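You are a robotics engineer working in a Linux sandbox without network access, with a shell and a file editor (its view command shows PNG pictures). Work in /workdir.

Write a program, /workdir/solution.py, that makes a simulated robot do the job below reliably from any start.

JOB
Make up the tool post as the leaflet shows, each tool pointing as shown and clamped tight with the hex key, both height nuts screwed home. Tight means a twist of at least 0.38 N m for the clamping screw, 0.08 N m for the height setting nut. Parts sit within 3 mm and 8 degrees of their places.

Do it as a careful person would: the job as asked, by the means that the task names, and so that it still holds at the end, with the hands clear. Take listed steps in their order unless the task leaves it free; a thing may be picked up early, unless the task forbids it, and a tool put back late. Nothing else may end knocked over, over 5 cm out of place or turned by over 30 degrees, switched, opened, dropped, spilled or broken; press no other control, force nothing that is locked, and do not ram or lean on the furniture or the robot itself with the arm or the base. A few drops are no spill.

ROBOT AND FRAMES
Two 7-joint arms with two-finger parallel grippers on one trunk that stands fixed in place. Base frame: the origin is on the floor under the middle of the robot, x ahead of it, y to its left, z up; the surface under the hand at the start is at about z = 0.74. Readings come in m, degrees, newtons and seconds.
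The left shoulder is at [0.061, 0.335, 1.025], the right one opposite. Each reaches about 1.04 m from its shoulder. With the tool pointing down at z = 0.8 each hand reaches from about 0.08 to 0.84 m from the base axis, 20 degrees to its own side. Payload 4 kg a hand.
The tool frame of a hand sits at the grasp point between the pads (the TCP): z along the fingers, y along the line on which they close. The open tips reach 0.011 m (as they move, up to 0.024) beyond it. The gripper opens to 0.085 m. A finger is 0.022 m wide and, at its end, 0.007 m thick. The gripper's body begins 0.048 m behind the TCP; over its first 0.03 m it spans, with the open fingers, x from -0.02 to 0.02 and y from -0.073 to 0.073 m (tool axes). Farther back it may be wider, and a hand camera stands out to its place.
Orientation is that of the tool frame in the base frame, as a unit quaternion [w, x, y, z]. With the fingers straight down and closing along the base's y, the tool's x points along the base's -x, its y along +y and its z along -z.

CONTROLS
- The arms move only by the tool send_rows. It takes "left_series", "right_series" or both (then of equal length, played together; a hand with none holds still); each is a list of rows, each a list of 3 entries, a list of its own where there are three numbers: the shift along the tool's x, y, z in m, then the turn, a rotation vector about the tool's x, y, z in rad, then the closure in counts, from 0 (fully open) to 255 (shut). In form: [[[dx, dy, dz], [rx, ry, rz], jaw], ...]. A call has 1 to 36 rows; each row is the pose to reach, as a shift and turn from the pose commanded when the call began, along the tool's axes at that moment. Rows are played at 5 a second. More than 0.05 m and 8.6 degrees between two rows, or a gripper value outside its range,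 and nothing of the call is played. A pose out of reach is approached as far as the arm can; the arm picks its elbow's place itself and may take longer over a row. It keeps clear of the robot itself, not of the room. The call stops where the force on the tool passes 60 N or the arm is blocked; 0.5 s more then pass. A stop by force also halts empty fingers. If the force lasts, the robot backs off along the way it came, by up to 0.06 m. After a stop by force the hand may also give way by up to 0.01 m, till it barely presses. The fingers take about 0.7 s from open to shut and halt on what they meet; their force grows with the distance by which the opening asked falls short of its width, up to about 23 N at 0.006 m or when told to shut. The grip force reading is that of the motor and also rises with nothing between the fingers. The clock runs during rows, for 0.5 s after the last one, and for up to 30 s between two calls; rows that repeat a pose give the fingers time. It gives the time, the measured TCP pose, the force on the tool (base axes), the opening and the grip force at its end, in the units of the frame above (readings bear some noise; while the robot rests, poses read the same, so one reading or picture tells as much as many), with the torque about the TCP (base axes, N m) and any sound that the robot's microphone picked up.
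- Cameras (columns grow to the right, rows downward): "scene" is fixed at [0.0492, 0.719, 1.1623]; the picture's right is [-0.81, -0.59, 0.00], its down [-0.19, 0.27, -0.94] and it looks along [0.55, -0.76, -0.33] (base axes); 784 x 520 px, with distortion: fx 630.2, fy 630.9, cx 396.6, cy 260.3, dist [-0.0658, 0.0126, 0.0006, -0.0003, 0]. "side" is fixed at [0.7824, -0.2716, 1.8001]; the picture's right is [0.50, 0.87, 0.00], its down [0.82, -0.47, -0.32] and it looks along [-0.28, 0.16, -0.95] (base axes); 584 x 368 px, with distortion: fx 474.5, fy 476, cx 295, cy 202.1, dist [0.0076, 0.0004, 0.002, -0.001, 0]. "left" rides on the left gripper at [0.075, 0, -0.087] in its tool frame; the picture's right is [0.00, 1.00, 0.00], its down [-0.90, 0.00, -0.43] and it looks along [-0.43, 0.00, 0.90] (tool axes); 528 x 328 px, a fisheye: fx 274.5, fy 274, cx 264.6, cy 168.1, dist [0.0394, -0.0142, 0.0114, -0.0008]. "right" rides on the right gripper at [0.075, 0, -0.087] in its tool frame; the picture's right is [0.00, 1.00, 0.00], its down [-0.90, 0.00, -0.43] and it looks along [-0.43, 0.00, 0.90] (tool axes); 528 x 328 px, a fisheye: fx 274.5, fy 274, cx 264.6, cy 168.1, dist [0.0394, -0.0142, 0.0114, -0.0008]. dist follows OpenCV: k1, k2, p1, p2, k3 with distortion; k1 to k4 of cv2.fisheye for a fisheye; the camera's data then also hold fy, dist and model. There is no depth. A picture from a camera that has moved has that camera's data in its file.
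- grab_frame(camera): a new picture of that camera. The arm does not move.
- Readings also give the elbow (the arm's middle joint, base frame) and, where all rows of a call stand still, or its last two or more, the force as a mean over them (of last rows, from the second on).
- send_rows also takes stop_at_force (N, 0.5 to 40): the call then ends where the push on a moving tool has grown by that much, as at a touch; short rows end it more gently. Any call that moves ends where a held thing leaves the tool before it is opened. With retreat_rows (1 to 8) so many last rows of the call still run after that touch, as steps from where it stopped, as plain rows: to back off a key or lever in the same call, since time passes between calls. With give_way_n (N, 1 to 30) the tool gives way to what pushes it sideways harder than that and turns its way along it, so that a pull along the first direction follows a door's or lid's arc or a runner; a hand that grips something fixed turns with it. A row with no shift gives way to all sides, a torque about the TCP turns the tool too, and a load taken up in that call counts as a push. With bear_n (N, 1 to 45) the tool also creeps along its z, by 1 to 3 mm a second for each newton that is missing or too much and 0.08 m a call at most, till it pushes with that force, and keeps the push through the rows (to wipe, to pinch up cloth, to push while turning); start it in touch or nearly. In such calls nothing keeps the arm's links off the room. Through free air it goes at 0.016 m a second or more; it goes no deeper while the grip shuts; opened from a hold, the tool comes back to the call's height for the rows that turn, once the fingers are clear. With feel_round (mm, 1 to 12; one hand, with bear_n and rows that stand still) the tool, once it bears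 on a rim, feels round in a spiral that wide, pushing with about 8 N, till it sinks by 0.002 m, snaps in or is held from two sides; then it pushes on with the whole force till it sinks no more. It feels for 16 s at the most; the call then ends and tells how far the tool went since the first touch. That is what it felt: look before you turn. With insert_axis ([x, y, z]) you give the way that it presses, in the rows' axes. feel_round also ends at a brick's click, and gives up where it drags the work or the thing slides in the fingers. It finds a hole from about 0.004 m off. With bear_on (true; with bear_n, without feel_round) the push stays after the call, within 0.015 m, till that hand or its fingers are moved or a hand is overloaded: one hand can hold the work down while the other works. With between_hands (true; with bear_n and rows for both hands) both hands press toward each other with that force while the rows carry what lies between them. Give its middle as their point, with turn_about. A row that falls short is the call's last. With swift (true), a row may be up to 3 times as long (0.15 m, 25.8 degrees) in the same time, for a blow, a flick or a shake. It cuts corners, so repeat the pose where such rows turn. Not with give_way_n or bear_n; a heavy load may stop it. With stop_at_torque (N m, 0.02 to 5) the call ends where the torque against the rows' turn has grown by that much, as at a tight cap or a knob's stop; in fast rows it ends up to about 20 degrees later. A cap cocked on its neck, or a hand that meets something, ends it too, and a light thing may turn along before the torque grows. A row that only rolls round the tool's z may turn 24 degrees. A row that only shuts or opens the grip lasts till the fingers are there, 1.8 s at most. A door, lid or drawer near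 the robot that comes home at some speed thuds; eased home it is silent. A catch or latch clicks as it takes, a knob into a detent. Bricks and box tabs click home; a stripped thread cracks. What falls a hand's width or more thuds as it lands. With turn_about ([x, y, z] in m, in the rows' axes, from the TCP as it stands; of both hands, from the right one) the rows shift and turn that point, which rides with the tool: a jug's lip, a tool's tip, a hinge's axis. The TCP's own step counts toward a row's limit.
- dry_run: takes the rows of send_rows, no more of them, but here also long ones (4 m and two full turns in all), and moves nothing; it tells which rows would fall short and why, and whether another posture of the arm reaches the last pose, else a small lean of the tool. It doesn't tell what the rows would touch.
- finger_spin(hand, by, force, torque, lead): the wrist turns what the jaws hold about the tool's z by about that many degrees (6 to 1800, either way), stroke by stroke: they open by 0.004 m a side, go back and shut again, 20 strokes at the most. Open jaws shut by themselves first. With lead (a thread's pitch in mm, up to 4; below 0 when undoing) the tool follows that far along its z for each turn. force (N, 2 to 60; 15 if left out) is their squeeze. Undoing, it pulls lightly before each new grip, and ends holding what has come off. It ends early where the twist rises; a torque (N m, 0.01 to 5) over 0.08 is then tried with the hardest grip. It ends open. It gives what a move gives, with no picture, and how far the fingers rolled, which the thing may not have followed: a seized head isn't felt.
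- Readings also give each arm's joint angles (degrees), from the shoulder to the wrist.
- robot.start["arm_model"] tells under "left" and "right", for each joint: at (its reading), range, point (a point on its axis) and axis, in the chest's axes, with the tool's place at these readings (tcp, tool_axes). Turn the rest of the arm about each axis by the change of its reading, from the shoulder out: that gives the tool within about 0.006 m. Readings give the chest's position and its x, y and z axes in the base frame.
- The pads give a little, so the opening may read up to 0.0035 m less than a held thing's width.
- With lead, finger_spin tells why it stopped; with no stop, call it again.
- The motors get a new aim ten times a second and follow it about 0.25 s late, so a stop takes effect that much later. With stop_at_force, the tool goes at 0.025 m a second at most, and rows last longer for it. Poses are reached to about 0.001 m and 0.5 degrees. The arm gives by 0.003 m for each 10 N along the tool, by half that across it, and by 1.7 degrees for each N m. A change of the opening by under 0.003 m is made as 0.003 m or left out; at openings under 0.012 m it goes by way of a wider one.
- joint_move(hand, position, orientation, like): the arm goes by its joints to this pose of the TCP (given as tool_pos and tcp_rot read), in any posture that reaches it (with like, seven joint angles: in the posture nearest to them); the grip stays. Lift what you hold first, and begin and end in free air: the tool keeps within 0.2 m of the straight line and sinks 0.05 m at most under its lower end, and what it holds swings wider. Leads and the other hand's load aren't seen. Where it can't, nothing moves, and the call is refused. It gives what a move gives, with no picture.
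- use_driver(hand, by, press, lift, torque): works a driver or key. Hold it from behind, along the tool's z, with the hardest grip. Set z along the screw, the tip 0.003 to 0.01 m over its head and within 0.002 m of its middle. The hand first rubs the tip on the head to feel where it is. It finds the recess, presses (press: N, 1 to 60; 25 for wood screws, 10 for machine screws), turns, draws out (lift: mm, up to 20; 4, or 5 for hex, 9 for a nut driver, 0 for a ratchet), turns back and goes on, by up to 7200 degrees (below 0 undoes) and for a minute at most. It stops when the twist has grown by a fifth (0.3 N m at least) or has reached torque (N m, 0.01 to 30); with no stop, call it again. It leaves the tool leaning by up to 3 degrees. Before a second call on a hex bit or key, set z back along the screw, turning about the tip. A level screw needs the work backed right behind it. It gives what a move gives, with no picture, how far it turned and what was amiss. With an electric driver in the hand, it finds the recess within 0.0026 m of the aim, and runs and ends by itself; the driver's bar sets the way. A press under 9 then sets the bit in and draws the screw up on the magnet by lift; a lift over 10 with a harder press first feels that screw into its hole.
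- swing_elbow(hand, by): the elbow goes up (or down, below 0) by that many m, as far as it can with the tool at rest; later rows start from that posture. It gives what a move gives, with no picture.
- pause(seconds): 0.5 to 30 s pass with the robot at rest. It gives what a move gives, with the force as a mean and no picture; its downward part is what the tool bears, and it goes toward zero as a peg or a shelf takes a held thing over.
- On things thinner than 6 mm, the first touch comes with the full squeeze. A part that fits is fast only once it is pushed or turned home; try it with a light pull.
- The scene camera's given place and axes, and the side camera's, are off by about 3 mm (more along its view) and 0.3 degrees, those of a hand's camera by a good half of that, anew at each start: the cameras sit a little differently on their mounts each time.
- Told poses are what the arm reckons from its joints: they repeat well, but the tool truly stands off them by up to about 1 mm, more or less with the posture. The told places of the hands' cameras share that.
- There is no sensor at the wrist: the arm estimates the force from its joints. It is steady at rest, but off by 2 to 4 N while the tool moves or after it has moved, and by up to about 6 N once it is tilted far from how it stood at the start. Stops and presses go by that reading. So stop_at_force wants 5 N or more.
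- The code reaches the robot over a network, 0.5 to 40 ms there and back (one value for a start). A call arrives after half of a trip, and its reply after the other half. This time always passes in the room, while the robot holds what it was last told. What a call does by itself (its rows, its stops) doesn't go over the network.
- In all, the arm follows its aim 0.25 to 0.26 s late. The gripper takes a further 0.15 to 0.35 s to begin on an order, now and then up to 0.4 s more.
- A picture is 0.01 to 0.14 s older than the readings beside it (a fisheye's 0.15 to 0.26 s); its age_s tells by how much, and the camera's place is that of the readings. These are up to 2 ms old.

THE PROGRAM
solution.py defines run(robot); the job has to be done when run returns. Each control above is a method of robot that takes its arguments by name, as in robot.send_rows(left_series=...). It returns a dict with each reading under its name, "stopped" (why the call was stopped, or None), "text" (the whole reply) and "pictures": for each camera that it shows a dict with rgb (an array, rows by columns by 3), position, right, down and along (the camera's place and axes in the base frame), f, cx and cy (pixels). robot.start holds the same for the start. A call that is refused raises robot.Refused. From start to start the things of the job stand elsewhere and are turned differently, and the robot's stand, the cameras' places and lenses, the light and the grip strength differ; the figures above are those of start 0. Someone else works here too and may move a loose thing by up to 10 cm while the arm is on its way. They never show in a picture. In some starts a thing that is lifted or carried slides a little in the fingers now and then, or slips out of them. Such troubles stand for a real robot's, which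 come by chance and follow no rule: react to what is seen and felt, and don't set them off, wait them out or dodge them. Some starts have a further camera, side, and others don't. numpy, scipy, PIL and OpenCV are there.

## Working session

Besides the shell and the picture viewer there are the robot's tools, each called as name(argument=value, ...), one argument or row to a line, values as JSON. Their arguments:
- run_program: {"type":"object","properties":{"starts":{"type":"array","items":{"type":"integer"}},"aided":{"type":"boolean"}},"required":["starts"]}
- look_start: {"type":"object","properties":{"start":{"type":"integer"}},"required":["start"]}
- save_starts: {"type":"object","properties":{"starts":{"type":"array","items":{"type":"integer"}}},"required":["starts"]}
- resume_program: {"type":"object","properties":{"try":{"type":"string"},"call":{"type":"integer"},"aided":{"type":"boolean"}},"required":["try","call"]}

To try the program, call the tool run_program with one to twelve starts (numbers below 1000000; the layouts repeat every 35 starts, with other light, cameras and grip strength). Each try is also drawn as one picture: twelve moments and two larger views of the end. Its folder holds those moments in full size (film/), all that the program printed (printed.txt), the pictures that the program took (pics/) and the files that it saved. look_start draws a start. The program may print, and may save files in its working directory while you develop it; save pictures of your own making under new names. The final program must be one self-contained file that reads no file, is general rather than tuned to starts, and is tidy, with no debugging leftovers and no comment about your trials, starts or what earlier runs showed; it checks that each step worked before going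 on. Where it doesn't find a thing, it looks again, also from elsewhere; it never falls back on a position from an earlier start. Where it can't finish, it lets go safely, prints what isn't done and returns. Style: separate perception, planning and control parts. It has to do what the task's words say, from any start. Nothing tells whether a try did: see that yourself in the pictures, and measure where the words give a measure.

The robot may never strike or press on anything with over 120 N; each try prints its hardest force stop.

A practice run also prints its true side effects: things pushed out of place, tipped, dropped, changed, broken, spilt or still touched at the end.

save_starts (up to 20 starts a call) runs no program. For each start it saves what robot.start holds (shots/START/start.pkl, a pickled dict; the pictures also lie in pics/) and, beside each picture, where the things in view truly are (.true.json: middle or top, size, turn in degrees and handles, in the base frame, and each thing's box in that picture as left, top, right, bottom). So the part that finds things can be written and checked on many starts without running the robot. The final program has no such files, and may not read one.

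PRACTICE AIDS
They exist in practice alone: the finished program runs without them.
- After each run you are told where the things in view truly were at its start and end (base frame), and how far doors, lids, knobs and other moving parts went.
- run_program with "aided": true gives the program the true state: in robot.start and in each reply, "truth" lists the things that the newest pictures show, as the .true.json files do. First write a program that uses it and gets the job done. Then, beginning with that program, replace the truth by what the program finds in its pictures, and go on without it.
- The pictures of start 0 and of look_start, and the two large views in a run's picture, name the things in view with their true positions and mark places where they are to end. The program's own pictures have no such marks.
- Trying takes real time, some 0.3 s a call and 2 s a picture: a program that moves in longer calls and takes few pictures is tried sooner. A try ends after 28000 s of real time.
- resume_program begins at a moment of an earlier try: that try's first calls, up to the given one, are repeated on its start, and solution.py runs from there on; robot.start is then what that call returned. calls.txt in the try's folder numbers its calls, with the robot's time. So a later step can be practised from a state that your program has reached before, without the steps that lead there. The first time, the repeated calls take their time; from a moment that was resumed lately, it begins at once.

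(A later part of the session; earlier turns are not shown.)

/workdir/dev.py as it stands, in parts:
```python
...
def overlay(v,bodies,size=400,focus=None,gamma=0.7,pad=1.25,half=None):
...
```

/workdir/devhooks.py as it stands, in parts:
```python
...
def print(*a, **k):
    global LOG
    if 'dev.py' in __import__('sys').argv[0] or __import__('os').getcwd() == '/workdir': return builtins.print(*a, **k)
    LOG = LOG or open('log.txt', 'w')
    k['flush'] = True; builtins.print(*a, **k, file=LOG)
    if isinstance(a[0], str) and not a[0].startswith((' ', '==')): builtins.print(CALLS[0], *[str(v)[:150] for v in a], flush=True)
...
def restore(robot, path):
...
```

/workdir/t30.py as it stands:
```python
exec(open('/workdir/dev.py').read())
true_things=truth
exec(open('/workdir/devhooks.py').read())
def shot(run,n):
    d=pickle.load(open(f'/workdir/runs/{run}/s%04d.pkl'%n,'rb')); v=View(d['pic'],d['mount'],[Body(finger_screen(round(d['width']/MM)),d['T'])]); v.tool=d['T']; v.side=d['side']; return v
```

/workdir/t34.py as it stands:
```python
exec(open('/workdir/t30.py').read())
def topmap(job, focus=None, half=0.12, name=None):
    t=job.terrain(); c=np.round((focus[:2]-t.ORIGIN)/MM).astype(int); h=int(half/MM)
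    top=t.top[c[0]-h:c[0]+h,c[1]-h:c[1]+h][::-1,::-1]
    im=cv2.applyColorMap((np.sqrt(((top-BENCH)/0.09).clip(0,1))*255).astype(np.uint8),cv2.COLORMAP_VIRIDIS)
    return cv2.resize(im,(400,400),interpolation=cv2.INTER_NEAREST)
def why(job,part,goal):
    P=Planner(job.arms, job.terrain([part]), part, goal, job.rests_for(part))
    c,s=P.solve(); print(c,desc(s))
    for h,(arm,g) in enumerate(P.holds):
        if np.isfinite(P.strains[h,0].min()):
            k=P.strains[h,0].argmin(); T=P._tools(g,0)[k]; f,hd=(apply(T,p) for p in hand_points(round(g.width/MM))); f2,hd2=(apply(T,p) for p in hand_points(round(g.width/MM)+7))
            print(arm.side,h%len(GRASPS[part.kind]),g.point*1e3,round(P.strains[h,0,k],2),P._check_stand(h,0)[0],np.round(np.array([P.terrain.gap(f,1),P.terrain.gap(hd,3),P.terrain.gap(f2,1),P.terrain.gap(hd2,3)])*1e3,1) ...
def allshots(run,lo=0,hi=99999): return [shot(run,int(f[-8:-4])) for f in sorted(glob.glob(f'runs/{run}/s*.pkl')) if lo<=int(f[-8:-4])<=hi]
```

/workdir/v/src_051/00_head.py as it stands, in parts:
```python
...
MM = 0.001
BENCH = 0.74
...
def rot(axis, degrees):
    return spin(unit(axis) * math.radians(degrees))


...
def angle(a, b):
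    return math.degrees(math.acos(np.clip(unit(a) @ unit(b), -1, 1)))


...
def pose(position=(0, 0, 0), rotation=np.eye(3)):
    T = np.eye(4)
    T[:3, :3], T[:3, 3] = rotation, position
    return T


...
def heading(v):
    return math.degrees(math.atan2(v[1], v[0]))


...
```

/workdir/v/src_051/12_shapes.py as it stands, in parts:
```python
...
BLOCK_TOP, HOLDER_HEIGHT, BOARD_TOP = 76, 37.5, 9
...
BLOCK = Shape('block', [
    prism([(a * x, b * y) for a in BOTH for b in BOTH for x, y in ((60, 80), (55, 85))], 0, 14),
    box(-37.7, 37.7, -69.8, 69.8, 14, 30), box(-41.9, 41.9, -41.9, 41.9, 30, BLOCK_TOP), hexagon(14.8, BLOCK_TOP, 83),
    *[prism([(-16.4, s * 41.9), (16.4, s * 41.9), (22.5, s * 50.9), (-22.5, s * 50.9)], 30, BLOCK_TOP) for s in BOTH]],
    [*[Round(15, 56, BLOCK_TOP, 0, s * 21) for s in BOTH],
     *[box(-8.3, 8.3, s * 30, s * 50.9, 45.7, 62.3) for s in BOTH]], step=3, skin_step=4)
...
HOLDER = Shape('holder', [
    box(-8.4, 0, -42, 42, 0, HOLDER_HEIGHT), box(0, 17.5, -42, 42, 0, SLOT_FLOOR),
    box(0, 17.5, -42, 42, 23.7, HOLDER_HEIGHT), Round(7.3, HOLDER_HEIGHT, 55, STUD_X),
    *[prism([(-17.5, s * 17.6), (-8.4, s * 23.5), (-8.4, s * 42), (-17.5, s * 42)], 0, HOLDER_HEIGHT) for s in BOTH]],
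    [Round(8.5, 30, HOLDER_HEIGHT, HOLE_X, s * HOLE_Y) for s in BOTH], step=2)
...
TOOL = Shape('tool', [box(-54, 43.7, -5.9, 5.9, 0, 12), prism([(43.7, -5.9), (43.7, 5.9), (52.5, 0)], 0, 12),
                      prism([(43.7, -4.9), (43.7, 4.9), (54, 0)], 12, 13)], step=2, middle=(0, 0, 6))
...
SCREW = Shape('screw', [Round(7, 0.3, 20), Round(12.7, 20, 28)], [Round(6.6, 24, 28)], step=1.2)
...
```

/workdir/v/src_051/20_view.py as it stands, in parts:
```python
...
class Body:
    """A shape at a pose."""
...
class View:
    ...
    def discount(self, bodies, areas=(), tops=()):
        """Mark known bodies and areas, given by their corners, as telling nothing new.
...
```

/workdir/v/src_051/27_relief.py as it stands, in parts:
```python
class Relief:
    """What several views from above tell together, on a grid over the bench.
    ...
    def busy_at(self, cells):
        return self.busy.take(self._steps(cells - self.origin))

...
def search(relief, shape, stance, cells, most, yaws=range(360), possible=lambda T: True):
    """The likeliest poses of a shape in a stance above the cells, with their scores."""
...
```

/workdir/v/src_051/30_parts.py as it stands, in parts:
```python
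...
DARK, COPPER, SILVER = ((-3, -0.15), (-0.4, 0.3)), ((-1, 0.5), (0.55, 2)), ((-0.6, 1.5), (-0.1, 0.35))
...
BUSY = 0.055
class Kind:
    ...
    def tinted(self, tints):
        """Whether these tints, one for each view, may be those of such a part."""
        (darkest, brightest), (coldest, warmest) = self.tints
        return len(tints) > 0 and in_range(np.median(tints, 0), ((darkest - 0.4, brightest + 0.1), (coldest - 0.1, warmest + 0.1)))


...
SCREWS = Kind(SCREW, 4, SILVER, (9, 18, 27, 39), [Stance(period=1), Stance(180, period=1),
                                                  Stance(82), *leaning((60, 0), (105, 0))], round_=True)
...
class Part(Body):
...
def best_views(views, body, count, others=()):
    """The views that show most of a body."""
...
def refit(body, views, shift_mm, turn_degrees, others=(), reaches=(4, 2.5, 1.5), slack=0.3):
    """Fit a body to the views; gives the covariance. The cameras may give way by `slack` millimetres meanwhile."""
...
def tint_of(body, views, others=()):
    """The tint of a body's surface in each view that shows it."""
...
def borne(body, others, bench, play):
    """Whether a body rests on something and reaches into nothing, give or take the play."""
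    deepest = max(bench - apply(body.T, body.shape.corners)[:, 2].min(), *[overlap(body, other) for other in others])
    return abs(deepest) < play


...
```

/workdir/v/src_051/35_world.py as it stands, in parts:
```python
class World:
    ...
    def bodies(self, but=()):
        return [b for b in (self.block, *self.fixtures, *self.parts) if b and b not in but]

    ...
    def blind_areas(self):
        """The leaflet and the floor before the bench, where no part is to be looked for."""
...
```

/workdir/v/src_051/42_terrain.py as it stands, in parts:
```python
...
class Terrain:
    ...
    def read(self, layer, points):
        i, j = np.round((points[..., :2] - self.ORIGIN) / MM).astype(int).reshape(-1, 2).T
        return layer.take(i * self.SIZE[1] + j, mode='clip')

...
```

```bash
cd /workdir && cat > t81.py <<'E'
exec(open('/workdir/t34.py').read())
CASES=[('051_start28/c0579',580,631,[0.698,0.215,0.75]),('051_start28/c0647',648,699,[0.698,0.215,0.75]),('051_start28/c0715',716,768,[0.698,0.215,0.75]),
('051_start32/c0500',501,554,[0.547,-0.403,0.751]),('051_start32/c0570',571,622,[0.547,-0.403,0.751]),('051_start32/c0638',639,690,[0.547,-0.403,0.751]),
('051_start25/c0546',567,581,[0.621,-0.057,0.813]),('051_start25/c0641',660,676,[0.621,-0.057,0.813]),('051_start25/c0546',547,566,[0.621,-0.057,0.813])]
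for state,lo,hi,true in CASES:
    true=np.array(true); job=restore(None,state); w=job.world; views=allshots(state.split('/')[0],lo,hi)
    top=true[2]>0.8; tops=(BLOCK,HOLDER,TOOL)*top; bench=BENCH+(BLOCK_TOP-BOARD_TOP+0.4)*MM*top
    known=[b for b in w.bodies() if not(getattr(b,'kind',None) is SCREWS and np.linalg.norm((b.middle-true)[:2])<0.014)]
    for v in views: v.discount(known,() if top else w.blind_areas(),tops)
    relief=Relief(views,bench,true-0.12,true+0.12,20)
    cells=relief.cells(sorted(SCREWS.heights),SILVER,BUSY,7); near=cells[np.linalg.norm((cells-true)[:,:2],axis=1)<0.02]
    print(state,len(views),'cells',len(cells),len(near),'busy near',relief.busy_at(near).max() if len(near) else 0, 'all',relief.busy.max())
    if not len(near): continue
    for stance in SCREWS.stances:
        for T,score in search(relief,SCREW,stance,near,3):
            p=Part(SCREWS,T); shown=best_views(views,p,5,known); b0=borne(p,known,bench,0.0035); refit(p,shown,stance.shift_mm,stance.turn_degrees,known)
            if p.match>0.33: print('   ',round(angle(stance.rotation[2],Z)),'score %.3f'%score,np.round((p.middle-true)/MM,1),'tilt',round(angle(p.T[:3,2],Z)),'head',round(heading(p.T[:3,2])),'match %.2f ev %.1f'%(p.match,p.evidence),b0,borne(p,known,bench,0.003),SCREWS.tinted(tint_of(p,shown,known)),np.median(tint_of(p,shown,known),0))
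E
python3 t81.py
```

```text
Traceback (most recent call last):
  File "/workdir/t81.py", line 7, in <module>
    top=true[2]>0.8; tops=(BLOCK,HOLDER,TOOL)*top; bench=BENCH+(BLOCK_TOP-BOARD_TOP+0.4)*MM*top
                          ~~~~~~~~~~~~~~~~~~~^~~~
TypeError: can't multiply sequence by non-int of type 'numpy.bool'
```

```bash
cd /workdir && sed -i 's/top=true\[2\]>0.8;/top=bool(true[2]>0.8);/' t81.py && python3 t81.py
```

```text
051_start28/c0579 16 cells 199 123 busy near 0.16341844 all 0.16491064
051_start28/c0647 16 cells 316 164 busy near 0.15394609 all 0.16929065
    180 score 0.050 [-6.6  7.5  3.5] tilt 178 head -49 match 0.34 ev 4.4 True True True [-0.24  0.  ]
051_start28/c0715 16 cells 149 145 busy near 0.17481409 all 0.17512406
051_start32/c0500 16 cells 164 153 busy near 0.13520913 all 0.13520913
    60 score 0.039 [ 0.8  0.9 -0.9] tilt 63 head 141 match 0.44 ev 12.1 True True True [-0.14  0.13]
051_start32/c0570 16 cells 173 143 busy near 0.123694494 all 0.123694494
    82 score 0.034 [-2.8 -0.7 -4.8] tilt 83 head 138 match 0.34 ev 2.7 False False True [-0.18  0.06]
051_start32/c0638 16 cells 186 130 busy near 0.12623528 all 0.1278601
    82 score 0.045 [ 2.1  0.8 -3.9] tilt 82 head 133 match 0.33 ev 2.4 False False True [-0.3   0.06]
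    60 score 0.056 [ 1.1  0.8 -0.9] tilt 65 head 141 match 0.47 ev 15.2 True True True [-0.2   0.11]
051_start25/c0546 5 cells 334 44 busy near 0.07467712 all 0.14099382
051_start25/c0641 6 cells 336 92 busy near 0.1234599 all 0.13369496
051_start25/c0546 6 cells 787 146 busy near 0.24946477 all 0.25024313
```

```bash
cd /workdir && cat > t82.py <<'E'
exec(open('/workdir/t34.py').read())
CASES=[('051_start28/c0579',580,631,[0.698,0.215,0.75]),('051_start32/c0500',501,554,[0.547,-0.403,0.751]),('051_start32/c0638',691,701,[0.547,-0.403,0.751]),
('051_start25/c0546',567,581,[0.621,-0.057,0.813]),('051_start34/c0705',706,716,[0.66,0.206,0.754])]
ims=[]
for state,lo,hi,true in CASES:
    true=np.array(true); job=restore(None,state); w=job.world; views=allshots(state.split('/')[0],lo,hi)
    known=[b for b in w.bodies() if not(getattr(b,'kind',None) is SCREWS and np.linalg.norm((b.middle-true)[:2])<0.014)]
    shown=best_views(views,Body(SCREW,pose(true)),5,known); res=[]; t=time.time()
    for tilt in range(45,140,15):
        for head in range(0,360,20):
            R=rot(Z,head)@rot(Y,tilt); c=SCREW.corners@R.T; T=pose(true-(c.min(0)+c.max(0))/2,R)
            p=Part(SCREWS,T); refit(p,shown,2,8,known); res.append(p)
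    res.sort(key=lambda p:-p.match); print(state,len(shown),round(time.time()-t),'s')
    for p in res[:8]: print('   ',np.round((p.middle-true)/MM,1),'tilt',round(angle(p.T[:3,2],Z)),'head',round(heading(p.T[:3,2])),'match %.2f ev %.1f'%(p.match,p.evidence),borne(p,known,BENCH,0.002))
    row=[overlay(v,[res[0]],300,pad=1.5) for v in shown]; ims.append(np.hstack(row+[row[0]*0]*(5-len(row))))
cv2.imwrite('v/a.png',np.vstack(ims))
E
python3 t82.py
```

```text
051_start28/c0579 4 4 s
    [ 1.6  0.1 -0.7] tilt 104 head 138 match 0.62 ev 44.4 True
    [ 1.6  0.1 -0.6] tilt 104 head 138 match 0.61 ev 43.7 True
    [ 1.6  0.1 -0.6] tilt 105 head 138 match 0.61 ev 43.0 True
    [ 1.6  0.1 -0.7] tilt 105 head 137 match 0.60 ev 42.1 True
    [ 1.7  0.2 -0.6] tilt 107 head 136 match 0.58 ev 39.1 True
    [ 1.7  0.3 -0.9] tilt 106 head 134 match 0.56 ev 35.5 True
    [ 1.5 -0.2  0.5] tilt 116 head 130 match 0.50 ev 27.2 True
    [1.2 0.7 0.2] tilt 70 head 127 match 0.43 ev 14.8 False
051_start32/c0500 3 3 s
    [-1.5 -0.7  0.4] tilt 50 head 134 match 0.46 ev 22.9 True
    [-0.4 -0.4  1. ] tilt 53 head 139 match 0.46 ev 21.9 True
    [ 1.7 -1.3  0.9] tilt 76 head 138 match 0.40 ev 13.4 True
    [ 1.7 -1.4  1. ] tilt 76 head 138 match 0.40 ev 13.1 True
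    [1.4 0.7 1.2] tilt 62 head 155 match 0.37 ev 9.6 True
    [ 0.8  0.1 -0.3] tilt 86 head 177 match 0.35 ev 6.0 True
    [ 0.9  0.  -0.3] tilt 86 head 177 match 0.34 ev 5.4 True
    [-0.2  1.1  1.1] tilt 110 head -19 match 0.34 ev 4.2 True
051_start32/c0638 3 3 s
    [1.  0.3 0.8] tilt 62 head 142 match 0.45 ev 20.3 True
    [ 0.5 -0.  -1.8] tilt 52 head 142 match 0.41 ev 14.7 False
    [ 0.8 -1.  -1.9] tilt 83 head 143 match 0.37 ev 7.9 False
    [ 0.6 -0.4 -2.2] tilt 73 head 144 match 0.36 ev 6.5 False
    [ 1.1 -0.6 -2.9] tilt 82 head 154 match 0.35 ev 6.0 False
    [ 1.  -0.4 -3. ] tilt 81 head 157 match 0.33 ev 3.7 False
    [ 1.7 -1.7  1.2] tilt 99 head 143 match 0.30 ev -0.2 False
    [ 0.7 -2.1 -0.2] tilt 108 head 151 match 0.28 ev -2.0 False
051_start25/c0546 3 3 s
    [ 0.8  1.  -0.6] tilt 81 head -131 match 0.56 ev 33.7 True
    [ 0.8  1.  -0.6] tilt 81 head -132 match 0.55 ev 32.3 True
    [ 1.4  0.3 -0.6] tilt 82 head -124 match 0.54 ev 31.6 True
    [ 1.5  0.3 -0.2] tilt 82 head -124 match 0.54 ev 31.4 True
    [ 1.4  0.3 -0.6] tilt 81 head -124 match 0.54 ev 31.3 True
    [ 1.3  1.3 -0.1] tilt 86 head -132 match 0.53 ev 30.2 True
    [ 1.   1.1 -0.3] tilt 83 head -131 match 0.53 ev 27.7 True
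    [2.  0.6 0.7] tilt 86 head -124 match 0.53 ev 29.9 True
051_start34/c0705 3 3 s
    [ 1.1 -1.4  1. ] tilt 80 head 9 match 0.43 ev 17.3 True
    [ 1.2 -0.7  0.4] tilt 79 head 7 match 0.42 ev 15.0 True
    [ 1.1 -0.7  0.7] tilt 80 head 7 match 0.41 ev 13.7 True
    [ 0.5 -1.7  1.8] tilt 87 head 11 match 0.39 ev 12.4 True
    [ 1.1 -0.6  1.4] tilt 81 head -1 match 0.34 ev 5.6 True
    [ 1.  -1.3  2.5] tilt 56 head -1 match 0.33 ev 4.3 False
    [ 0.6 -0.4  1.1] tilt 80 head 18 match 0.29 ev -1.2 True
    [1.3 1.  1.9] tilt 112 head -175 match 0.28 ev -3.0 False
```

View /workdir/v/a.png

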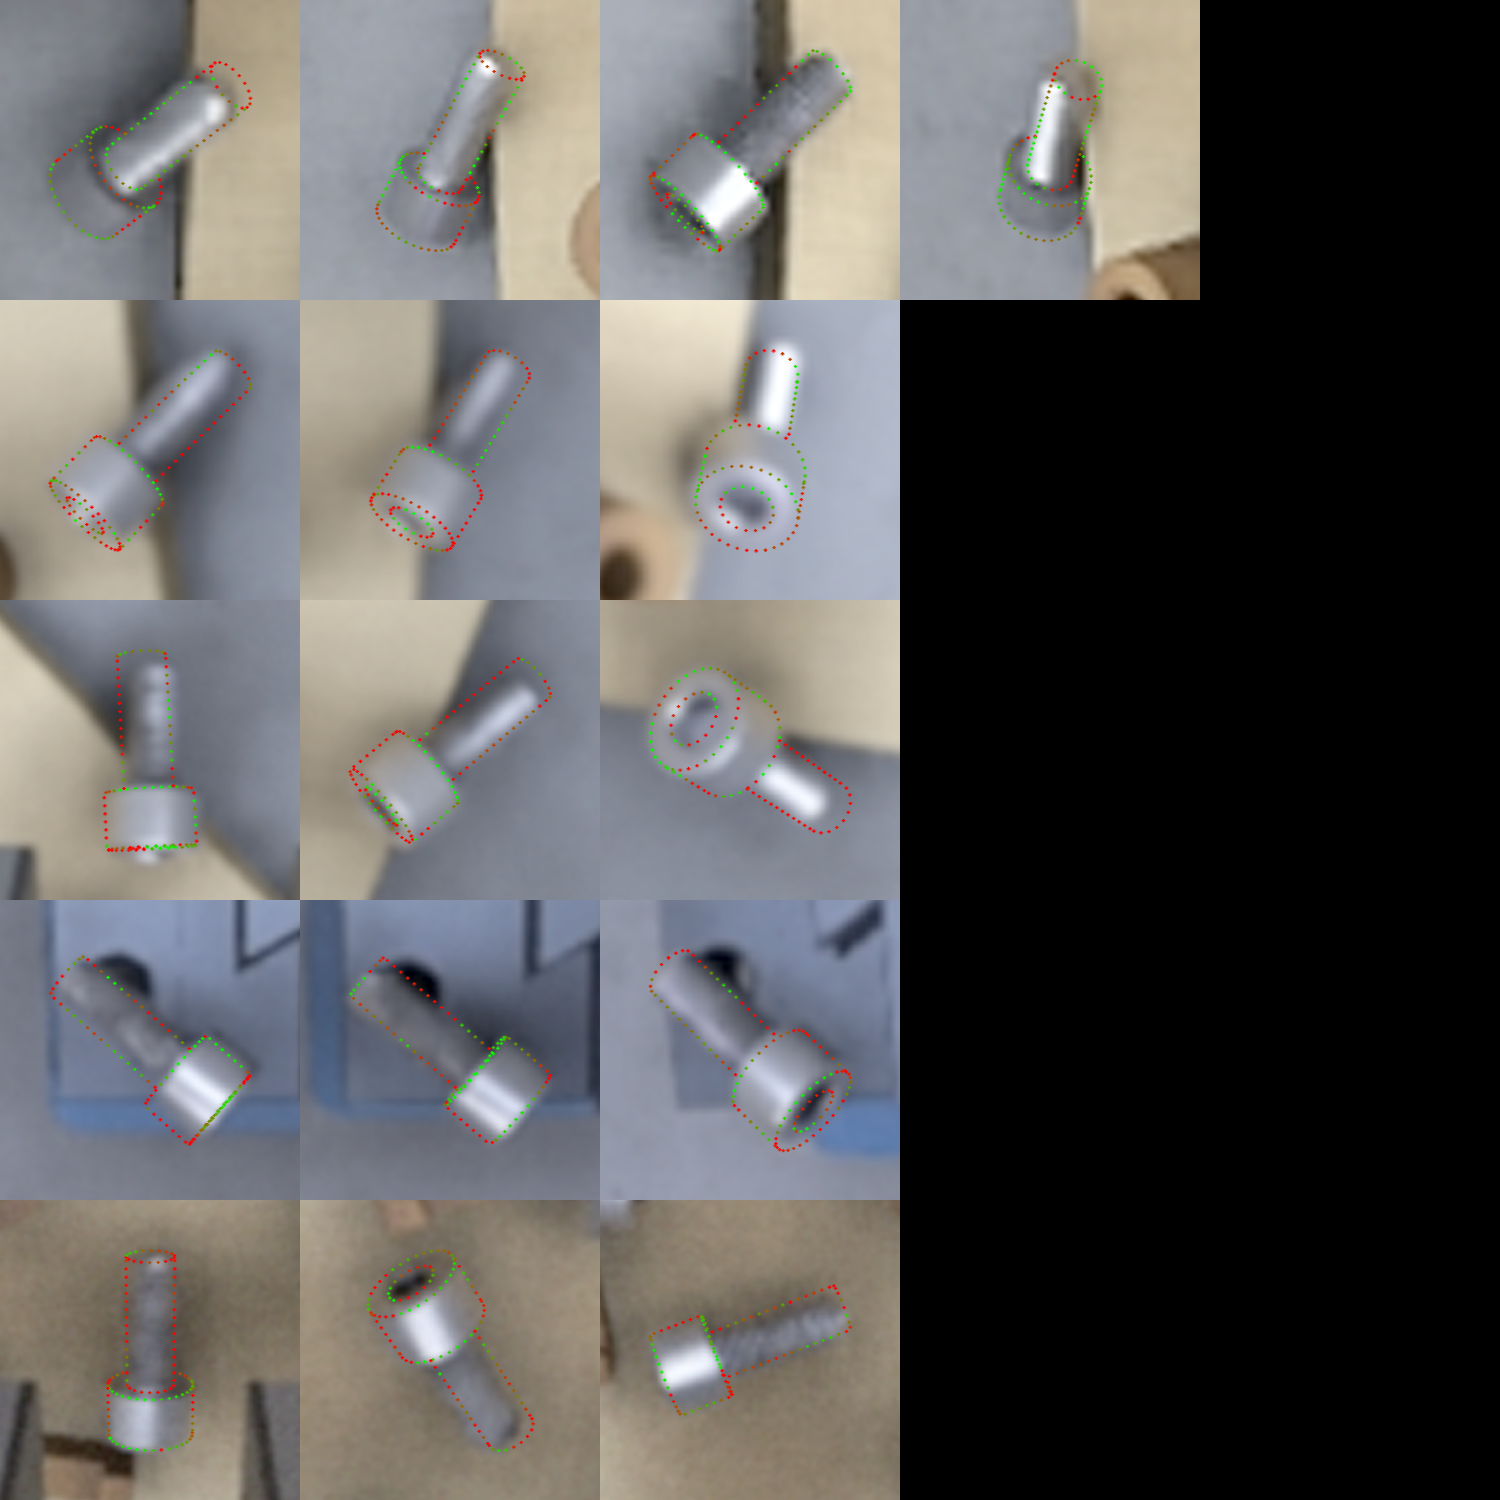

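```bash
cd /workdir && cat src/42_terrain.py src/10_solids.py src/00_head.py
```

```text
SLACK = 0.007    # by how much the fingers open beyond a part's width, at the least


@functools.cache
def hand_points(width):
    """Points on the fingers and on the rest of the hand, in the tool frame, at an opening in whole millimetres."""
    shape = hand_shape(width)
    fingers = np.vstack([np.vstack([s.skin(0.0025), s.edges(0.001)[0]]) for s in shape.solids[:4]])
    return fingers, shape.skin[shape.skin[:, 2] < (tip_reach(width) - 33) * MM]


class Terrain:
    """How high things stand over each spot of the bench, plain and widened by some margins."""

    ORIGIN, SIZE, MARGINS = np.array([0.15, -0.75]), (1000, 1500), (0, 1, 3, 6, 12)

    def __init__(self, bodies, bench, front):
        self.bench, self.front = bench, front
        self.top = np.full(self.SIZE, bench, np.float32)
        for body in bodies:
            for solid in body.shape.solids:
                self._raise(solid, body.T)
        self.wide = {m: cv2.dilate(self.top, cv2.getStructuringElement(cv2.MORPH_ELLIPSE, (2 * m + 1,) * 2))
                     for m in self.MARGINS}

    def _raise(self, solid, T):
        cells = (apply(T, solid.corners)[:, :2] - self.ORIGIN) / MM
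        (x0, y0), (x1, y1) = np.clip([cells.min(0), cells.max(0) + 2], 0, self.SIZE).astype(int)
        planes = solid.planes @ inverse(T)
        slope = np.where(abs(planes[:, 2]) < 1e-4, 1e-4, planes[:, 2])
        spots = np.stack(np.meshgrid(np.arange(x0, x1), np.arange(y0, y1), indexing='ij'), -1) * MM + self.ORIGIN
        heights = -(spots @ planes[:, :2].T + planes[:, 3]) / slope
        top, bottom = heights[..., slope > 0].min(-1), heights[..., slope < 0].max(-1)
        self.top[x0:x1, y0:y1] = np.maximum(self.top[x0:x1, y0:y1], np.where(top > bottom, top, 0))

    def read(self, layer, points):
        i, j = np.round((points[..., :2] - self.ORIGIN) / MM).astype(int).reshape(-1, 2).T
        return layer.take(i * self.SIZE[1] + j, mode='clip')

    def gap(self, points, margin):
        """How far the lowest of the points is above the things within so many millimetres of it."""
        return (points[..., 2].ravel() - self.read(self.wide[margin], points)).min()

    def crowding(self, T, *widths):
        """0 if the hand stands free at these openings, more as things come near, infinite if it would run into them."""
        fingers, hand = (apply(T, np.vstack(p)) for p in zip(*[hand_points(round(w / MM)) for w in widths]))
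        if self.gap(fingers, 1) < 0.0006 or self.gap(hand, 3) < 0.003:
            return np.inf
        return (2.0 * (self.gap(fingers, 3) < 0.0006) + 0.5 * (self.gap(fingers, 6) < 0.0006)
                + 2.0 * (self.gap(hand, 6) < 0.005) + 0.5 * (self.gap(hand, 12) < 0.01))

    def covered(self, points):
        """Which of the points lie well under something."""
        return points[:, 2] < self.read(self.top, points) - 0.015

    def screened(self, points, eyes):
        """For each eye, the share of the points that something hides from it."""
        rays = points[:, None] + unit(eyes[:, None] - points)[:, :, None] * np.arange(0.006, 0.13, 0.006)[:, None]
        return (rays[..., 2] < self.read(self.top, rays).reshape(rays.shape[:3])).any(2).mean(1)

    def way_out(self, points, towards):
        """The level shift towards a spot that draws the points out from under something; none if they lie open."""
        covered = self.covered(points)
        way = unit((towards - points[covered].mean(0)) * [1, 1, 0]) if covered.any() else 0 * X
        return next((d * way for d in np.arange(0.005, 0.09, 0.005) if not self.covered(points + (d - 0.004) * way).any()), 0 * X)

    def free_spots(self, low, high, radius, count):
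        """Level spots well apart, on the bench or on a board, with at least so much room about them."""
        (x0, y0), (x1, y1) = np.clip((np.array([low[:2], high[:2]]) - self.ORIGIN) / MM, 0, self.SIZE).astype(int)
        top, spots = self.top[x0:x1, y0:y1], []
        room = np.max([cv2.distanceTransform(np.pad(abs(top - self.bench - floor * MM) < MM, 1).astype(np.uint8),
                                             cv2.DIST_L2, 5)[1:-1, 1:-1] for floor in (0, BOARD_TOP)], 0) * MM
        while len(spots) < count and room.max() > radius:
            i, j = np.unravel_index(room.argmax(), room.shape)
            spots.append(np.r_[self.ORIGIN + np.array([x0 + i, y0 + j]) * MM, top[i, j]])
            cv2.circle(room, (int(j), int(i)), 90, 0, -1)
        return spots


def load_of(arm, width=None):
    """Points on the hand, also at a new opening, and on what it holds, in the tool frame."""
    hands = [points for w in {arm.width, width or 0.0} for points in hand_points(round(w / MM))]
    return np.vstack([thin(np.vstack(hands), 0.008), apply(arm.grip, arm.held.shape.skin) if arm.held else np.zeros((0, 3))])


def plan_route(arm, goal, terrain, width=None):
    """Legs that take the hand and its load up, over and down to the goal; None if there is no such way."""
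    load = load_of(arm, width)
    far = np.linalg.norm((goal - arm.T)[:2, 3]) > 0.06 or np.abs(goal - arm.T)[:3, :3].max() > 0.5
    home = pose([terrain.front + 0.05 if arm.held else 0.42, arm.sign * 0.24, 1.0], rot(Z, arm.sign * 150) @ DOWN)

    def above(T, lowest):
        T = shifted(T, max(0.0, lowest - apply(T, load)[:, 2].min()) * Z)
        for _ in range(8):
            if arm.reach.slack(T) < 0.009:
                T = shifted(T, 0.003 * unit((arm.reach.shoulder - T[:3, 3]) * [1, 1, 0]))
        return T

    for detour, height in itertools.product((False, True), (0.08, 0.11, 0.14, 0.18) if far else (0, 0.04, 0.08, 0.11, 0.14)):
        stops = [above(arm.T, terrain.bench + height), *[home] * detour, above(goal, terrain.bench + height)]
        roll, clear = arm.roll, True
        for a, b in zip(stops, stops[1:]):
            poses, rolls = arm.reach.line(a, b, roll, 0.015, 8)
            roll = rolls[-1]
            bends = arm.reach.posture(poses)[1]
            clear = (clear and arm.reach.slack(poses).min() > 0.004 and bends.max() < 117 and bends.min() > min(24, bends[0] - 2)
                     and terrain.gap(np.array([apply(T, load) for T in [a, *poses]]), 12) > 0.012)
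        if clear:
            return [*stops, goal]
    return None
# ======================================================================================================
# Shapes
# ======================================================================================================

class Solid:
    """A convex piece, given by its corners in millimetres."""

    def __init__(self, corners):
        self.corners = np.array(corners, float) * MM
        self.hull = ConvexHull(self.corners)
        _, first = np.unique(np.round(self.hull.equations, 5) + 0.0, axis=0, return_index=True)
        self.planes = self.hull.equations[first]

    def depth(self, points):
        """Signed distance, positive outside (a lower bound near the corners)."""
        return (points @ self.planes[:, :3].T + self.planes[:, 3]).max(-1)

    def edges(self, step):
        """Points on the edges, with their tangents."""
        points, tangents = [], []
        for i, corners in enumerate(self.hull.simplices):
            for k, j in enumerate(self.hull.neighbors[i]):
                if j > i and self.hull.equations[i, :3] @ self.hull.equations[j, :3] < 0.999:
                    a, b = self.corners[np.delete(corners, k)]
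                    n = max(1, round(np.linalg.norm(b - a) / step))
                    points.append(a + np.outer((np.arange(n) + 0.5) / n, b - a))
                    tangents.append(np.tile(unit(b - a), (n, 1)))
        return np.vstack(points), np.vstack(tangents)

    def skin(self, step):
        """Points spread over the surface."""
        points = []
        for a, b, c in self.corners[self.hull.simplices]:
            n = math.ceil(max(np.linalg.norm(b - a), np.linalg.norm(c - a), np.linalg.norm(c - b)) / step * 1.5)
            i, j = np.nonzero(np.add.outer(np.arange(n + 1), np.arange(n + 1)) <= n)
            points.append(a + np.outer(i / n, b - a) + np.outer(j / n, c - a))
        return np.vstack([self.corners, thin(np.vstack(points), step)])


class Round(Solid):
    """An upright cylinder."""

    def __init__(self, diameter, z0, z1, x=0.0, y=0.0):
        super().__init__([(*p, z) for p in polygon(16, diameter, x, y) for z in (z0, z1)])
        self.middle, self.radius, self.ends = np.array([x, y, 0]) * MM, diameter / 2 * MM, (z0 * MM, z1 * MM)

    def depth(self, points):
        radial = np.linalg.norm(points[..., :2] - self.middle[:2], axis=-1) - self.radius
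        return np.maximum(radial, np.maximum(self.ends[0] - points[..., 2], points[..., 2] - self.ends[1]))

    def edges(self, step):
        n = max(12, round(2 * math.pi * self.radius / step))
        out = np.array([level(360 * k / n) for k in range(n)])
        return (np.vstack([self.middle + out * self.radius + z * Z for z in self.ends]),
                np.tile(np.cross(Z, out), (2, 1)))

    def outline(self, eye, step):
        """Points on the two lines where the wall turns away from the eye."""
        to_eye = (eye - self.middle)[:2]
        reach = np.linalg.norm(to_eye)
        if reach < 1.5 * self.radius:
            return np.zeros((0, 3))
        n = max(1, round((self.ends[1] - self.ends[0]) / step))
        heights = self.ends[0] + (np.arange(n) + 0.5) / n * (self.ends[1] - self.ends[0])
        a = math.atan2(to_eye[1], to_eye[0]) + np.array([[-1], [1]]) * math.acos(self.radius / reach)
        return self.middle + np.stack(np.broadcast_arrays(self.radius * np.cos(a), self.radius * np.sin(a), heights),
                                      -1).reshape(-1, 3)


def thin(points, step):
    return points[np.unique(np.floor(points / step + 0.37).astype(int), axis=0, return_index=True)[1]]


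def polygon(n, diameter, x=0.0, y=0.0):
    return [(x + diameter / 2 * math.cos(2 * math.pi * k / n), y + diameter / 2 * math.sin(2 * math.pi * k / n))
            for k in range(n)]


def prism(outline, z0, z1):
    return Solid([(x, y, z) for x, y in outline for z in (z0, z1)])


def box(x0, x1, y0, y1, z0, z1):
    return Solid(list(itertools.product((x0, x1), (y0, y1), (z0, z1))))


def hexagon(across_flats, z0, z1):
    return prism(polygon(6, across_flats / math.cos(math.pi / 6)), z0, z1)


class Shape:
    """A thing made of convex pieces, less some holes, with the edges that a camera may see of it."""

    def __init__(self, name, solids, holes=(), step=1.5, skin_step=3.0, middle=None):
        self.name, self.solids, self.holes, self.step = name, solids, holes, step * MM
        self.planes = np.zeros((len(solids), max(len(s.planes) for s in solids), 4))
        for i, s in enumerate(solids):
            self.planes[i] = np.resize(s.planes, self.planes.shape[1:])
        self.corners = np.vstack([s.corners for s in solids])
        self.middle = (self.corners.min(0) + self.corners.max(0)) / 2 if middle is None else np.array(middle) * MM
        self.radius = np.linalg.norm(self.corners - self.middle, axis=1).max()
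        points, tangents = (np.vstack(v) for v in zip(*[s.edges(self.step) for s in [*solids, *holes]]))
        keep = np.flatnonzero(self._creased(points, tangents))
        keep = keep[np.unique(np.round(points[keep] / (0.6 * self.step)), axis=0, return_index=True)[1]]
        self.edge_points, self.edge_tangents = points[keep], tangents[keep]
        skin = np.vstack([s.skin(skin_step * MM) for s in solids])
        self.skin = skin[self.depth(skin) > -0.4 * MM]
        self.bulk = np.vstack([self.skin, *[(s.corners + 3 * s.corners.mean(0)) / 4 for s in solids]])

    def _creased(self, points, tangents):
        """Which points lie on a real edge, and not on the seam between two pieces."""
        u = unit(np.cross(tangents, [0.31, 0.53, 0.79]))
        a = np.linspace(0, 2 * math.pi, 24, endpoint=False)[:, None, None]
        ring = points + 0.3 * MM * (np.cos(a) * u + np.sin(a) * np.cross(tangents, u))
        filled = self.depth(ring) < 0
        for hole in self.holes:
            filled &= hole.depth(ring) > 0
        share = filled.mean(0)
        return (share > 0.05) & (share < 0.95) & (abs(share - 0.5) > 0.07)

    def depth(self, points):
        return np.min([s.depth(points) for s in self.solids], 0)

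    def hides(self, points, eye):
        """Which points this shape hides from the eye (all in the shape's frame)."""
        normals, offsets = self.planes[..., :3].astype(np.float32), self.planes[..., 3:].astype(np.float32)
        points = (points + 0.4 * MM * unit(eye - points)).astype(np.float32)
        slope = normals @ (eye.astype(np.float32) - points).T
        slope[slope == 0] = 1e-12
        t = -(normals @ points.T + offsets) / slope
        enter = (t * (slope < 0)).max(1).clip(0)
        leave = np.where(slope > 0, t, np.float32(1)).min(1).clip(None, 1)
        return (enter < leave).any(0)

    def edges(self, eye):
        """The edge points and their tangents that the eye sees (all in the shape's frame)."""
        walls = [s.outline(eye, self.step) for s in self.solids if isinstance(s, Round)]
        points = np.vstack([self.edge_points, *walls])
        tangents = np.vstack([self.edge_tangents, np.tile(Z, (len(points) - len(self.edge_points), 1))])
        seen = ~self.hides(points, eye)
        return points[seen], tangents[seen]


"""Make up the quick-change tool post as its leaflet shows.

Sections: geometry, shapes of the things, perception, planning, control, and the job itself.
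Lengths are in metres (the shape tables in millimetres), angles in degrees, poses are 4 x 4 matrices.
"""
import collections
import functools
import itertools
import math

import cv2
import numpy as np
from scipy import ndimage
from scipy.sparse import csgraph
from scipy.spatial import ConvexHull, cKDTree
from scipy.spatial.transform import Rotation

# ======================================================================================================
# Geometry
# ======================================================================================================

MM = 0.001
BENCH = 0.74
X, Y, Z = np.eye(3)


def unit(v):
    v = np.asarray(v, float)
    return v / (np.linalg.norm(v, axis=-1, keepdims=True) + 1e-12)


def spin(vector):
    """Rotation matrix of a rotation vector in radians."""
    return cv2.Rodrigues(np.array(vector, float))[0]


def rotvec(matrix):
    return Rotation.from_matrix(matrix).as_rotvec()


def rot(axis, degrees):
    return spin(unit(axis) * math.radians(degrees))


def swing(a, b):
    """Rotation vector of the shortest turn from direction a to direction b."""
    c = np.cross(a, b)
    return unit(c) * math.atan2(np.linalg.norm(c), np.dot(a, b))


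def angle(a, b):
    return math.degrees(math.acos(np.clip(unit(a) @ unit(b), -1, 1)))


def wrap(degrees):
    return (degrees + 180) % 360 - 180


def pose(position=(0, 0, 0), rotation=np.eye(3)):
    T = np.eye(4)
    T[:3, :3], T[:3, 3] = rotation, position
    return T


def inverse(T):
    return pose(-T[:3, :3].T @ T[:3, 3], T[:3, :3].T)


def apply(T, points):
    return np.asarray(points, float) @ T[:3, :3].T + T[:3, 3]


def shifted(T, shift):
    return pose(T[:3, 3] + shift, T[:3, :3])


def turned(T, rotation, about):
    """The pose T after a turn about a fixed point."""
    return pose(about + rotation @ (T[:3, 3] - about), rotation @ T[:3, :3])


def frame(z, y):
    """Rotation with the given z axis and a y axis as near to y as can be."""
    z = unit(z)
    x = unit(np.cross(y, z))
    return np.c_[x, np.cross(z, x), z]


def between(point, low, high):
    """Whether a point lies between two corners, as seen from above."""
    return (low[:2] < point[:2]).all() and (point[:2] < high[:2]).all()


def heading(v):
    return math.degrees(math.atan2(v[1], v[0]))


def level(degrees):
    return rot(Z, degrees) @ X
```

```bash
cd /workdir && cat src/84_key.py; grep -n "def plan_makeshift" -A32 src/46_plan.py
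```

```text
KEY_DOWN = pose(rotation=rot(Y, 90)) @ pose([-0.0327, 0, -0.0917])    # the key, standing on its short end
SOCKET_DEPTH, LEVER = 0.0047, 0.055
TIGHT = 0.7    # N m on the key; well over what is asked for, as the arm feels it only roughly


class Tightener(Fitter):
    """Work with the hex key."""

    key_used = False

    def head(self, seat):
        return apply(self.place(seat), 0.028 * Z)

    def key_poses(self, seat, height):
        return [pose(self.head(seat) + height * Z, rot(Z, yaw)) @ KEY_DOWN for yaw in range(0, 360, 15)]

    def can_drive(self, arm, seat, shift=0.0):
        return arm.reach.slack(pose(self.head(seat) + 0.065 * Z + shift, DOWN)) > 0.011

    def take_key(self, arm, seat):
        key = self.spare(KEYS, self.head(seat))
        if self.other(arm).held is key and self.other(arm).grasp is GRASPS[KEYS][0]:
            self.return_key()
        if not self.key_used:
            self.inspect(self.arm_near(key.middle), key)
            self.world.note_key_home(key)
            self.key_used = True
        self.bring(key, Goal(self.key_poses(seat, 0.005), fitting_leads(KEYS), 0.015 * Z, arm))

    def return_key(self):
        key, home = self.spare(KEYS, self.world.block.middle), self.world.key_home

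        def at_home():
            return np.linalg.norm(apply(key.T - home, KEY.corners), axis=1).max() < 0.025

        if key not in self.loose() or not at_home():
            step = self.bring(key, Goal([home], resting_leads(KEYS)))
            self.put_down(step.arm, step.T)
        self.inspect(self.arm_near(key.middle), key)
        if not at_home():
            raise Trouble('the key does not lie in its place')

    def tighten(self, seat):
        """Each screw falls to the arm that is nearer to the block if that one reaches it, so the key seldom changes hands."""
        arm = self.arm_near(self.world.home[:3, 3])
        if not all(self.can_drive(arm, s) for s in SCREW_SEATS if s.side == seat.side):
            arm = self.arm_near(self.head(seat))
        self.take_key(arm, seat)
        key, axis = arm.held, self.engage(arm, seat)
        arm.glide(turned(arm.T, rot(Z, 4), axis), turn=2, rest=2)
        self.stand_key(arm, axis)
        tool = key.T @ arm.grasp.T
        self.grip_key(arm, key, turned(tool, rot(tool[:3, 1], -math.degrees(LEVER / 0.27)), axis + 0.3 * Z))
        twist = self.wrench(arm, axis)
        self.stand_key(arm, axis)
        self.withdraw_key(arm, key, axis)
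        if twist < TIGHT:
            raise Trouble('the key did not get the screw tight')

    def aim_key(self, arm, seat):
        """Find a screw's head and the key's tip by sight, and their heights by a touch on the head's rim.

        Gives the head, and the tip in the tool frame. Two pictures a quarter turn apart show how far the camera is off.
        """
        tools = [T @ arm.grasp.T for T in self.key_poses(seat, 0.02)]
        tool, views = tools[np.argmin(abs(arm.reach.posture(tools)[2] + 20))], []
        for turn in (0, 90):
            self.go(arm, turned(tool, rot(Z, turn), tool[:3, 3]))
            views.append(arm.look())
        self.sight(views[1])
        heads = [find_head(view, self.place(seat)) for view in views]
        if heads[0] is None or heads[1] is None:
            raise Trouble('the screw is not to be seen')
        tip = find_key_tip(views, apply(inverse(arm.grasp.T) @ inverse(KEY_DOWN), np.zeros(3)))
        if tip is not None and arm.width < arm.grasp.width + 0.0008:
            error = np.r_[np.linalg.solve((views[1].tool - views[0].tool)[:2, :2], (heads[1] - heads[0])[:2]), 0]
            head, tip = heads[1] - arm.T[:3, :3] @ error, tip - error
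            rim = shifted(arm.T, head + 0.004 * arm.T[:3, 1] - apply(arm.T, tip))
            arm.glide(shifted(rim, 0.008 * Z), step=0.006)
            arm.push(shifted(rim, -0.007 * Z), 5, step=0.002)
            longer, ray = (arm.T - rim)[2, 3], tip - CAMERA[:3, 3]
            note('rim', longer / MM, 'error', error / MM, (head - self.head(seat)) / MM, (tip + longer * ray / ray[2]) / MM)
            arm.move(0.002 * Z)
            if abs(longer) < 0.005:
                return head, tip + longer * ray / ray[2]
        arm.move(0.02 * Z)
        self.set_down(arm)

    def engage(self, arm, seat):
        """Press the key's short end on a screw and roll it, in widening circles, until it sinks in; gives the head.

        Each lap ends with a little way back, which frees a key that has caught in the mouth of the socket.
        """
        head, tip = self.aim_key(arm, seat)
        start = shifted(arm.T, head - apply(arm.T, tip))
        for height in (0.002, 0.0003):
            arm.glide(shifted(start, height * Z), step=0.002, rest=1)
        width = arm.width
        for lap in range(23):
            aim = shifted(start, (arm.T - start)[2, 3] * Z)
            radius = (0.6 + 0.4 * (lap // 8)) * MM
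            arm.play([shifted(turned(aim, rot(Z, -8 * lap - turn), head), radius * level(60 * k + 25 * lap) * (k < 12))
                      for k, turn in enumerate([*range(1, 13), 10, 8])], bear_n=5)
            sunk = head - apply(arm.T, tip)
            note('lap', lap, sunk / MM, arm.force, arm.width / MM, arm.reading('moment')[2])
            if arm.width > width + 0.0005:
                arm.glide(turned(arm.T, rot(Z, 12), head), turn=2)
                break
            if sunk[2] > 0.002:
                return head
        arm.move(0.02 * Z, step=0.004)
        raise Trouble('the key did not get into the screw')

    def stand_key(self, arm, axis):
        """Let go of the key, which stays standing in its screw."""
        key = arm.held
        key.T = pose(axis - SOCKET_DEPTH * Z, rot(Z, heading(np.cross(arm.T[:3, 1], -Z)))) @ KEY_DOWN
        arm.release()

    def grip_key(self, arm, key, tool):
        arm.glide(tool, step=0.01, rest=2)
        taken = arm.take(key, GRASPS[KEYS][0])
        note('key grip', arm.width / MM, arm.force)
        if not taken:
            arm.release()
            arm.move(0.03 * Z)
            raise Missing(key)

    def withdraw_key(self, arm, key, axis):
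        """See how the key leans in its screw, take it squarely by the bend again, and draw it out."""
        arm.move(0.025 * Z)
        tip, across = axis - SOCKET_DEPTH * Z, key.T[:3, 1]
        views = [view for sign in BOTH for view in self.close_views(arm, key.middle, 1, 0.16, unit(sign * across + 0.3 * Z))]
        fits = [Part(KEYS, turned(key.T, rot(Z, yaw) @ rot(across, lean), tip)) for yaw in (-6, 0, 6) for lean in (0, -4)]
        for fit in fits:
            refit(fit, views, 1.5, 2, self.world.bodies([key]), (6, 4, 2.5, 1.5))
        best = max(fits, key=lambda fit: fit.match)
        note('standing', (apply(best.T @ inverse(KEY_DOWN), np.zeros(3)) - tip) / MM, np.degrees(rotvec((inverse(key.T) @ best.T)[:3, :3])), best.match, view=views[0], bodies=[best])
        key.T, tip = best.T, apply(best.T @ inverse(KEY_DOWN), np.zeros(3))
        if best.match < KEYS.seen:
            raise Missing(key)
        tool = key.T @ GRASPS[KEYS][0].T
        tool = turned(tool, spin(swing(tool[:3, 1], tool[:3, 1] * [1, 1, 0])), tool[:3, 3])
        self.go(arm, shifted(tool, 0.03 * Z), 0.018)
        self.grip_key(arm, key, tool)
        arm.grip = arm.first_grip = inverse(arm.grasp.T)
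        arm.glide(turned(arm.T, spin(swing(arm.T[:3, 2], -Z)), tip), turn=1.5)
        for turn in (0, 3, -6, 3):
            arm.glide(turned(arm.T, rot(Z, turn), tip), turn=2)
            if not arm.move(0.012 * Z, step=0.002, stop_at_force=9):
                break
        arm.move(0.012 * Z)

    def wrench(self, arm, axis):
        """Turn the key by its long arm until the screw holds against it; gives the twist that was felt."""
        start, width, idle = arm.T, arm.width, arm.force
        for turn in range(2, 76, 2):
            arm.glide(turned(start, rot(Z, -turn), axis), turn=1.5, rest=2)
            pried = np.clip((arm.width - width) / 0.0015, 0, 1)
            twist = np.cross(arm.T[:3, 3] - axis, arm.force - idle)[2] + pried * 0.018 * arm.reading('grasp_force')
            note('wrench', turn, twist, arm.force - idle, arm.width / MM, arm.reading('moment')[2])
            if twist > TIGHT or arm.roll > 172 or np.linalg.norm((arm.force - idle)[:2]) > 18:
                break
        for _ in range(8):
            arm.glide(turned(arm.T, rot(Z, 3), axis), turn=2, rest=2)
            note('ease', np.cross(arm.T[:3, 3] - axis, arm.force - idle)[2], arm.force - idle, arm.width / MM)
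            if np.cross(arm.T[:3, 3] - axis, arm.force - idle)[2] < 0.12:
                break
        return twist
178:def plan_makeshift(arms, part, terrain):
179-    """The best way to get hold of a part at all, only to put it down in the open; None if there is none."""
180-    grasps = list(makeshift_grasps(part.kind, part.T))
181-    if not grasps:
182-        return None
183-    tools = part.T @ np.array([grasp.T for grasp in grasps])
184-    above = tools.copy()
185-    above[:, 2, 3] += 0.035
186-    costs = np.array([grasp.cost + sum(count for failed, count in part.failures.items()
187-                                       if np.linalg.norm(failed.point - grasp.point) < 0.01) for grasp in grasps])
188-    costs = np.array([costs + np.maximum(arm.reach.strain(tools), arm.reach.strain(above)) for arm in arms])
189-    best = (np.inf, None)
190-    for side, k in zip(*np.unravel_index(np.argsort(costs, None), costs.shape)):
191-        grasp = grasps[k]
192-        if costs[side, k] >= best[0]:
193-            break
194-        cost = costs[side, k] + terrain.crowding(tools[k], grasp.width, grasp.width + SLACK)
195-        if cost < best[0] and comes_free(part, grasp):
196-            best = cost, Step('pick', arms[side], grasp, part.T)
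197-    return best[1]
198-
199-
200-def comes_free(part, grasp):
201-    """Whether the open hand clears the part itself, on its way down to a grasp."""
202-    points, up = np.vstack(hand_points(round((grasp.width + SLACK) / MM))), -downhill(part.T @ grasp.T)
203-    return all(part.depth(apply(part.T @ grasp.T, points) + height * up).min() > 0.001 for height in (0, 0.01, 0.02, 0.03))
204-
205-
206-def plan_set_down(arm, terrain, spots):
207-    """A pose of the tool that has the held part on one of the spots, as flat as can be and easy to pick up again."""
208-    part, load, choices = arm.held, load_of(arm), []
209-    ring = np.array([radius * level(a) + 0.05 * Z for radius in (0.06, 0.09, 0.12) for a in range(0, 360, 20)])
210-    tilts = [rot(Y, pitch) @ rot(X, roll) @ DOWN for pitch in range(-60, 61, 15) for roll in (0, -20, 20)]
```

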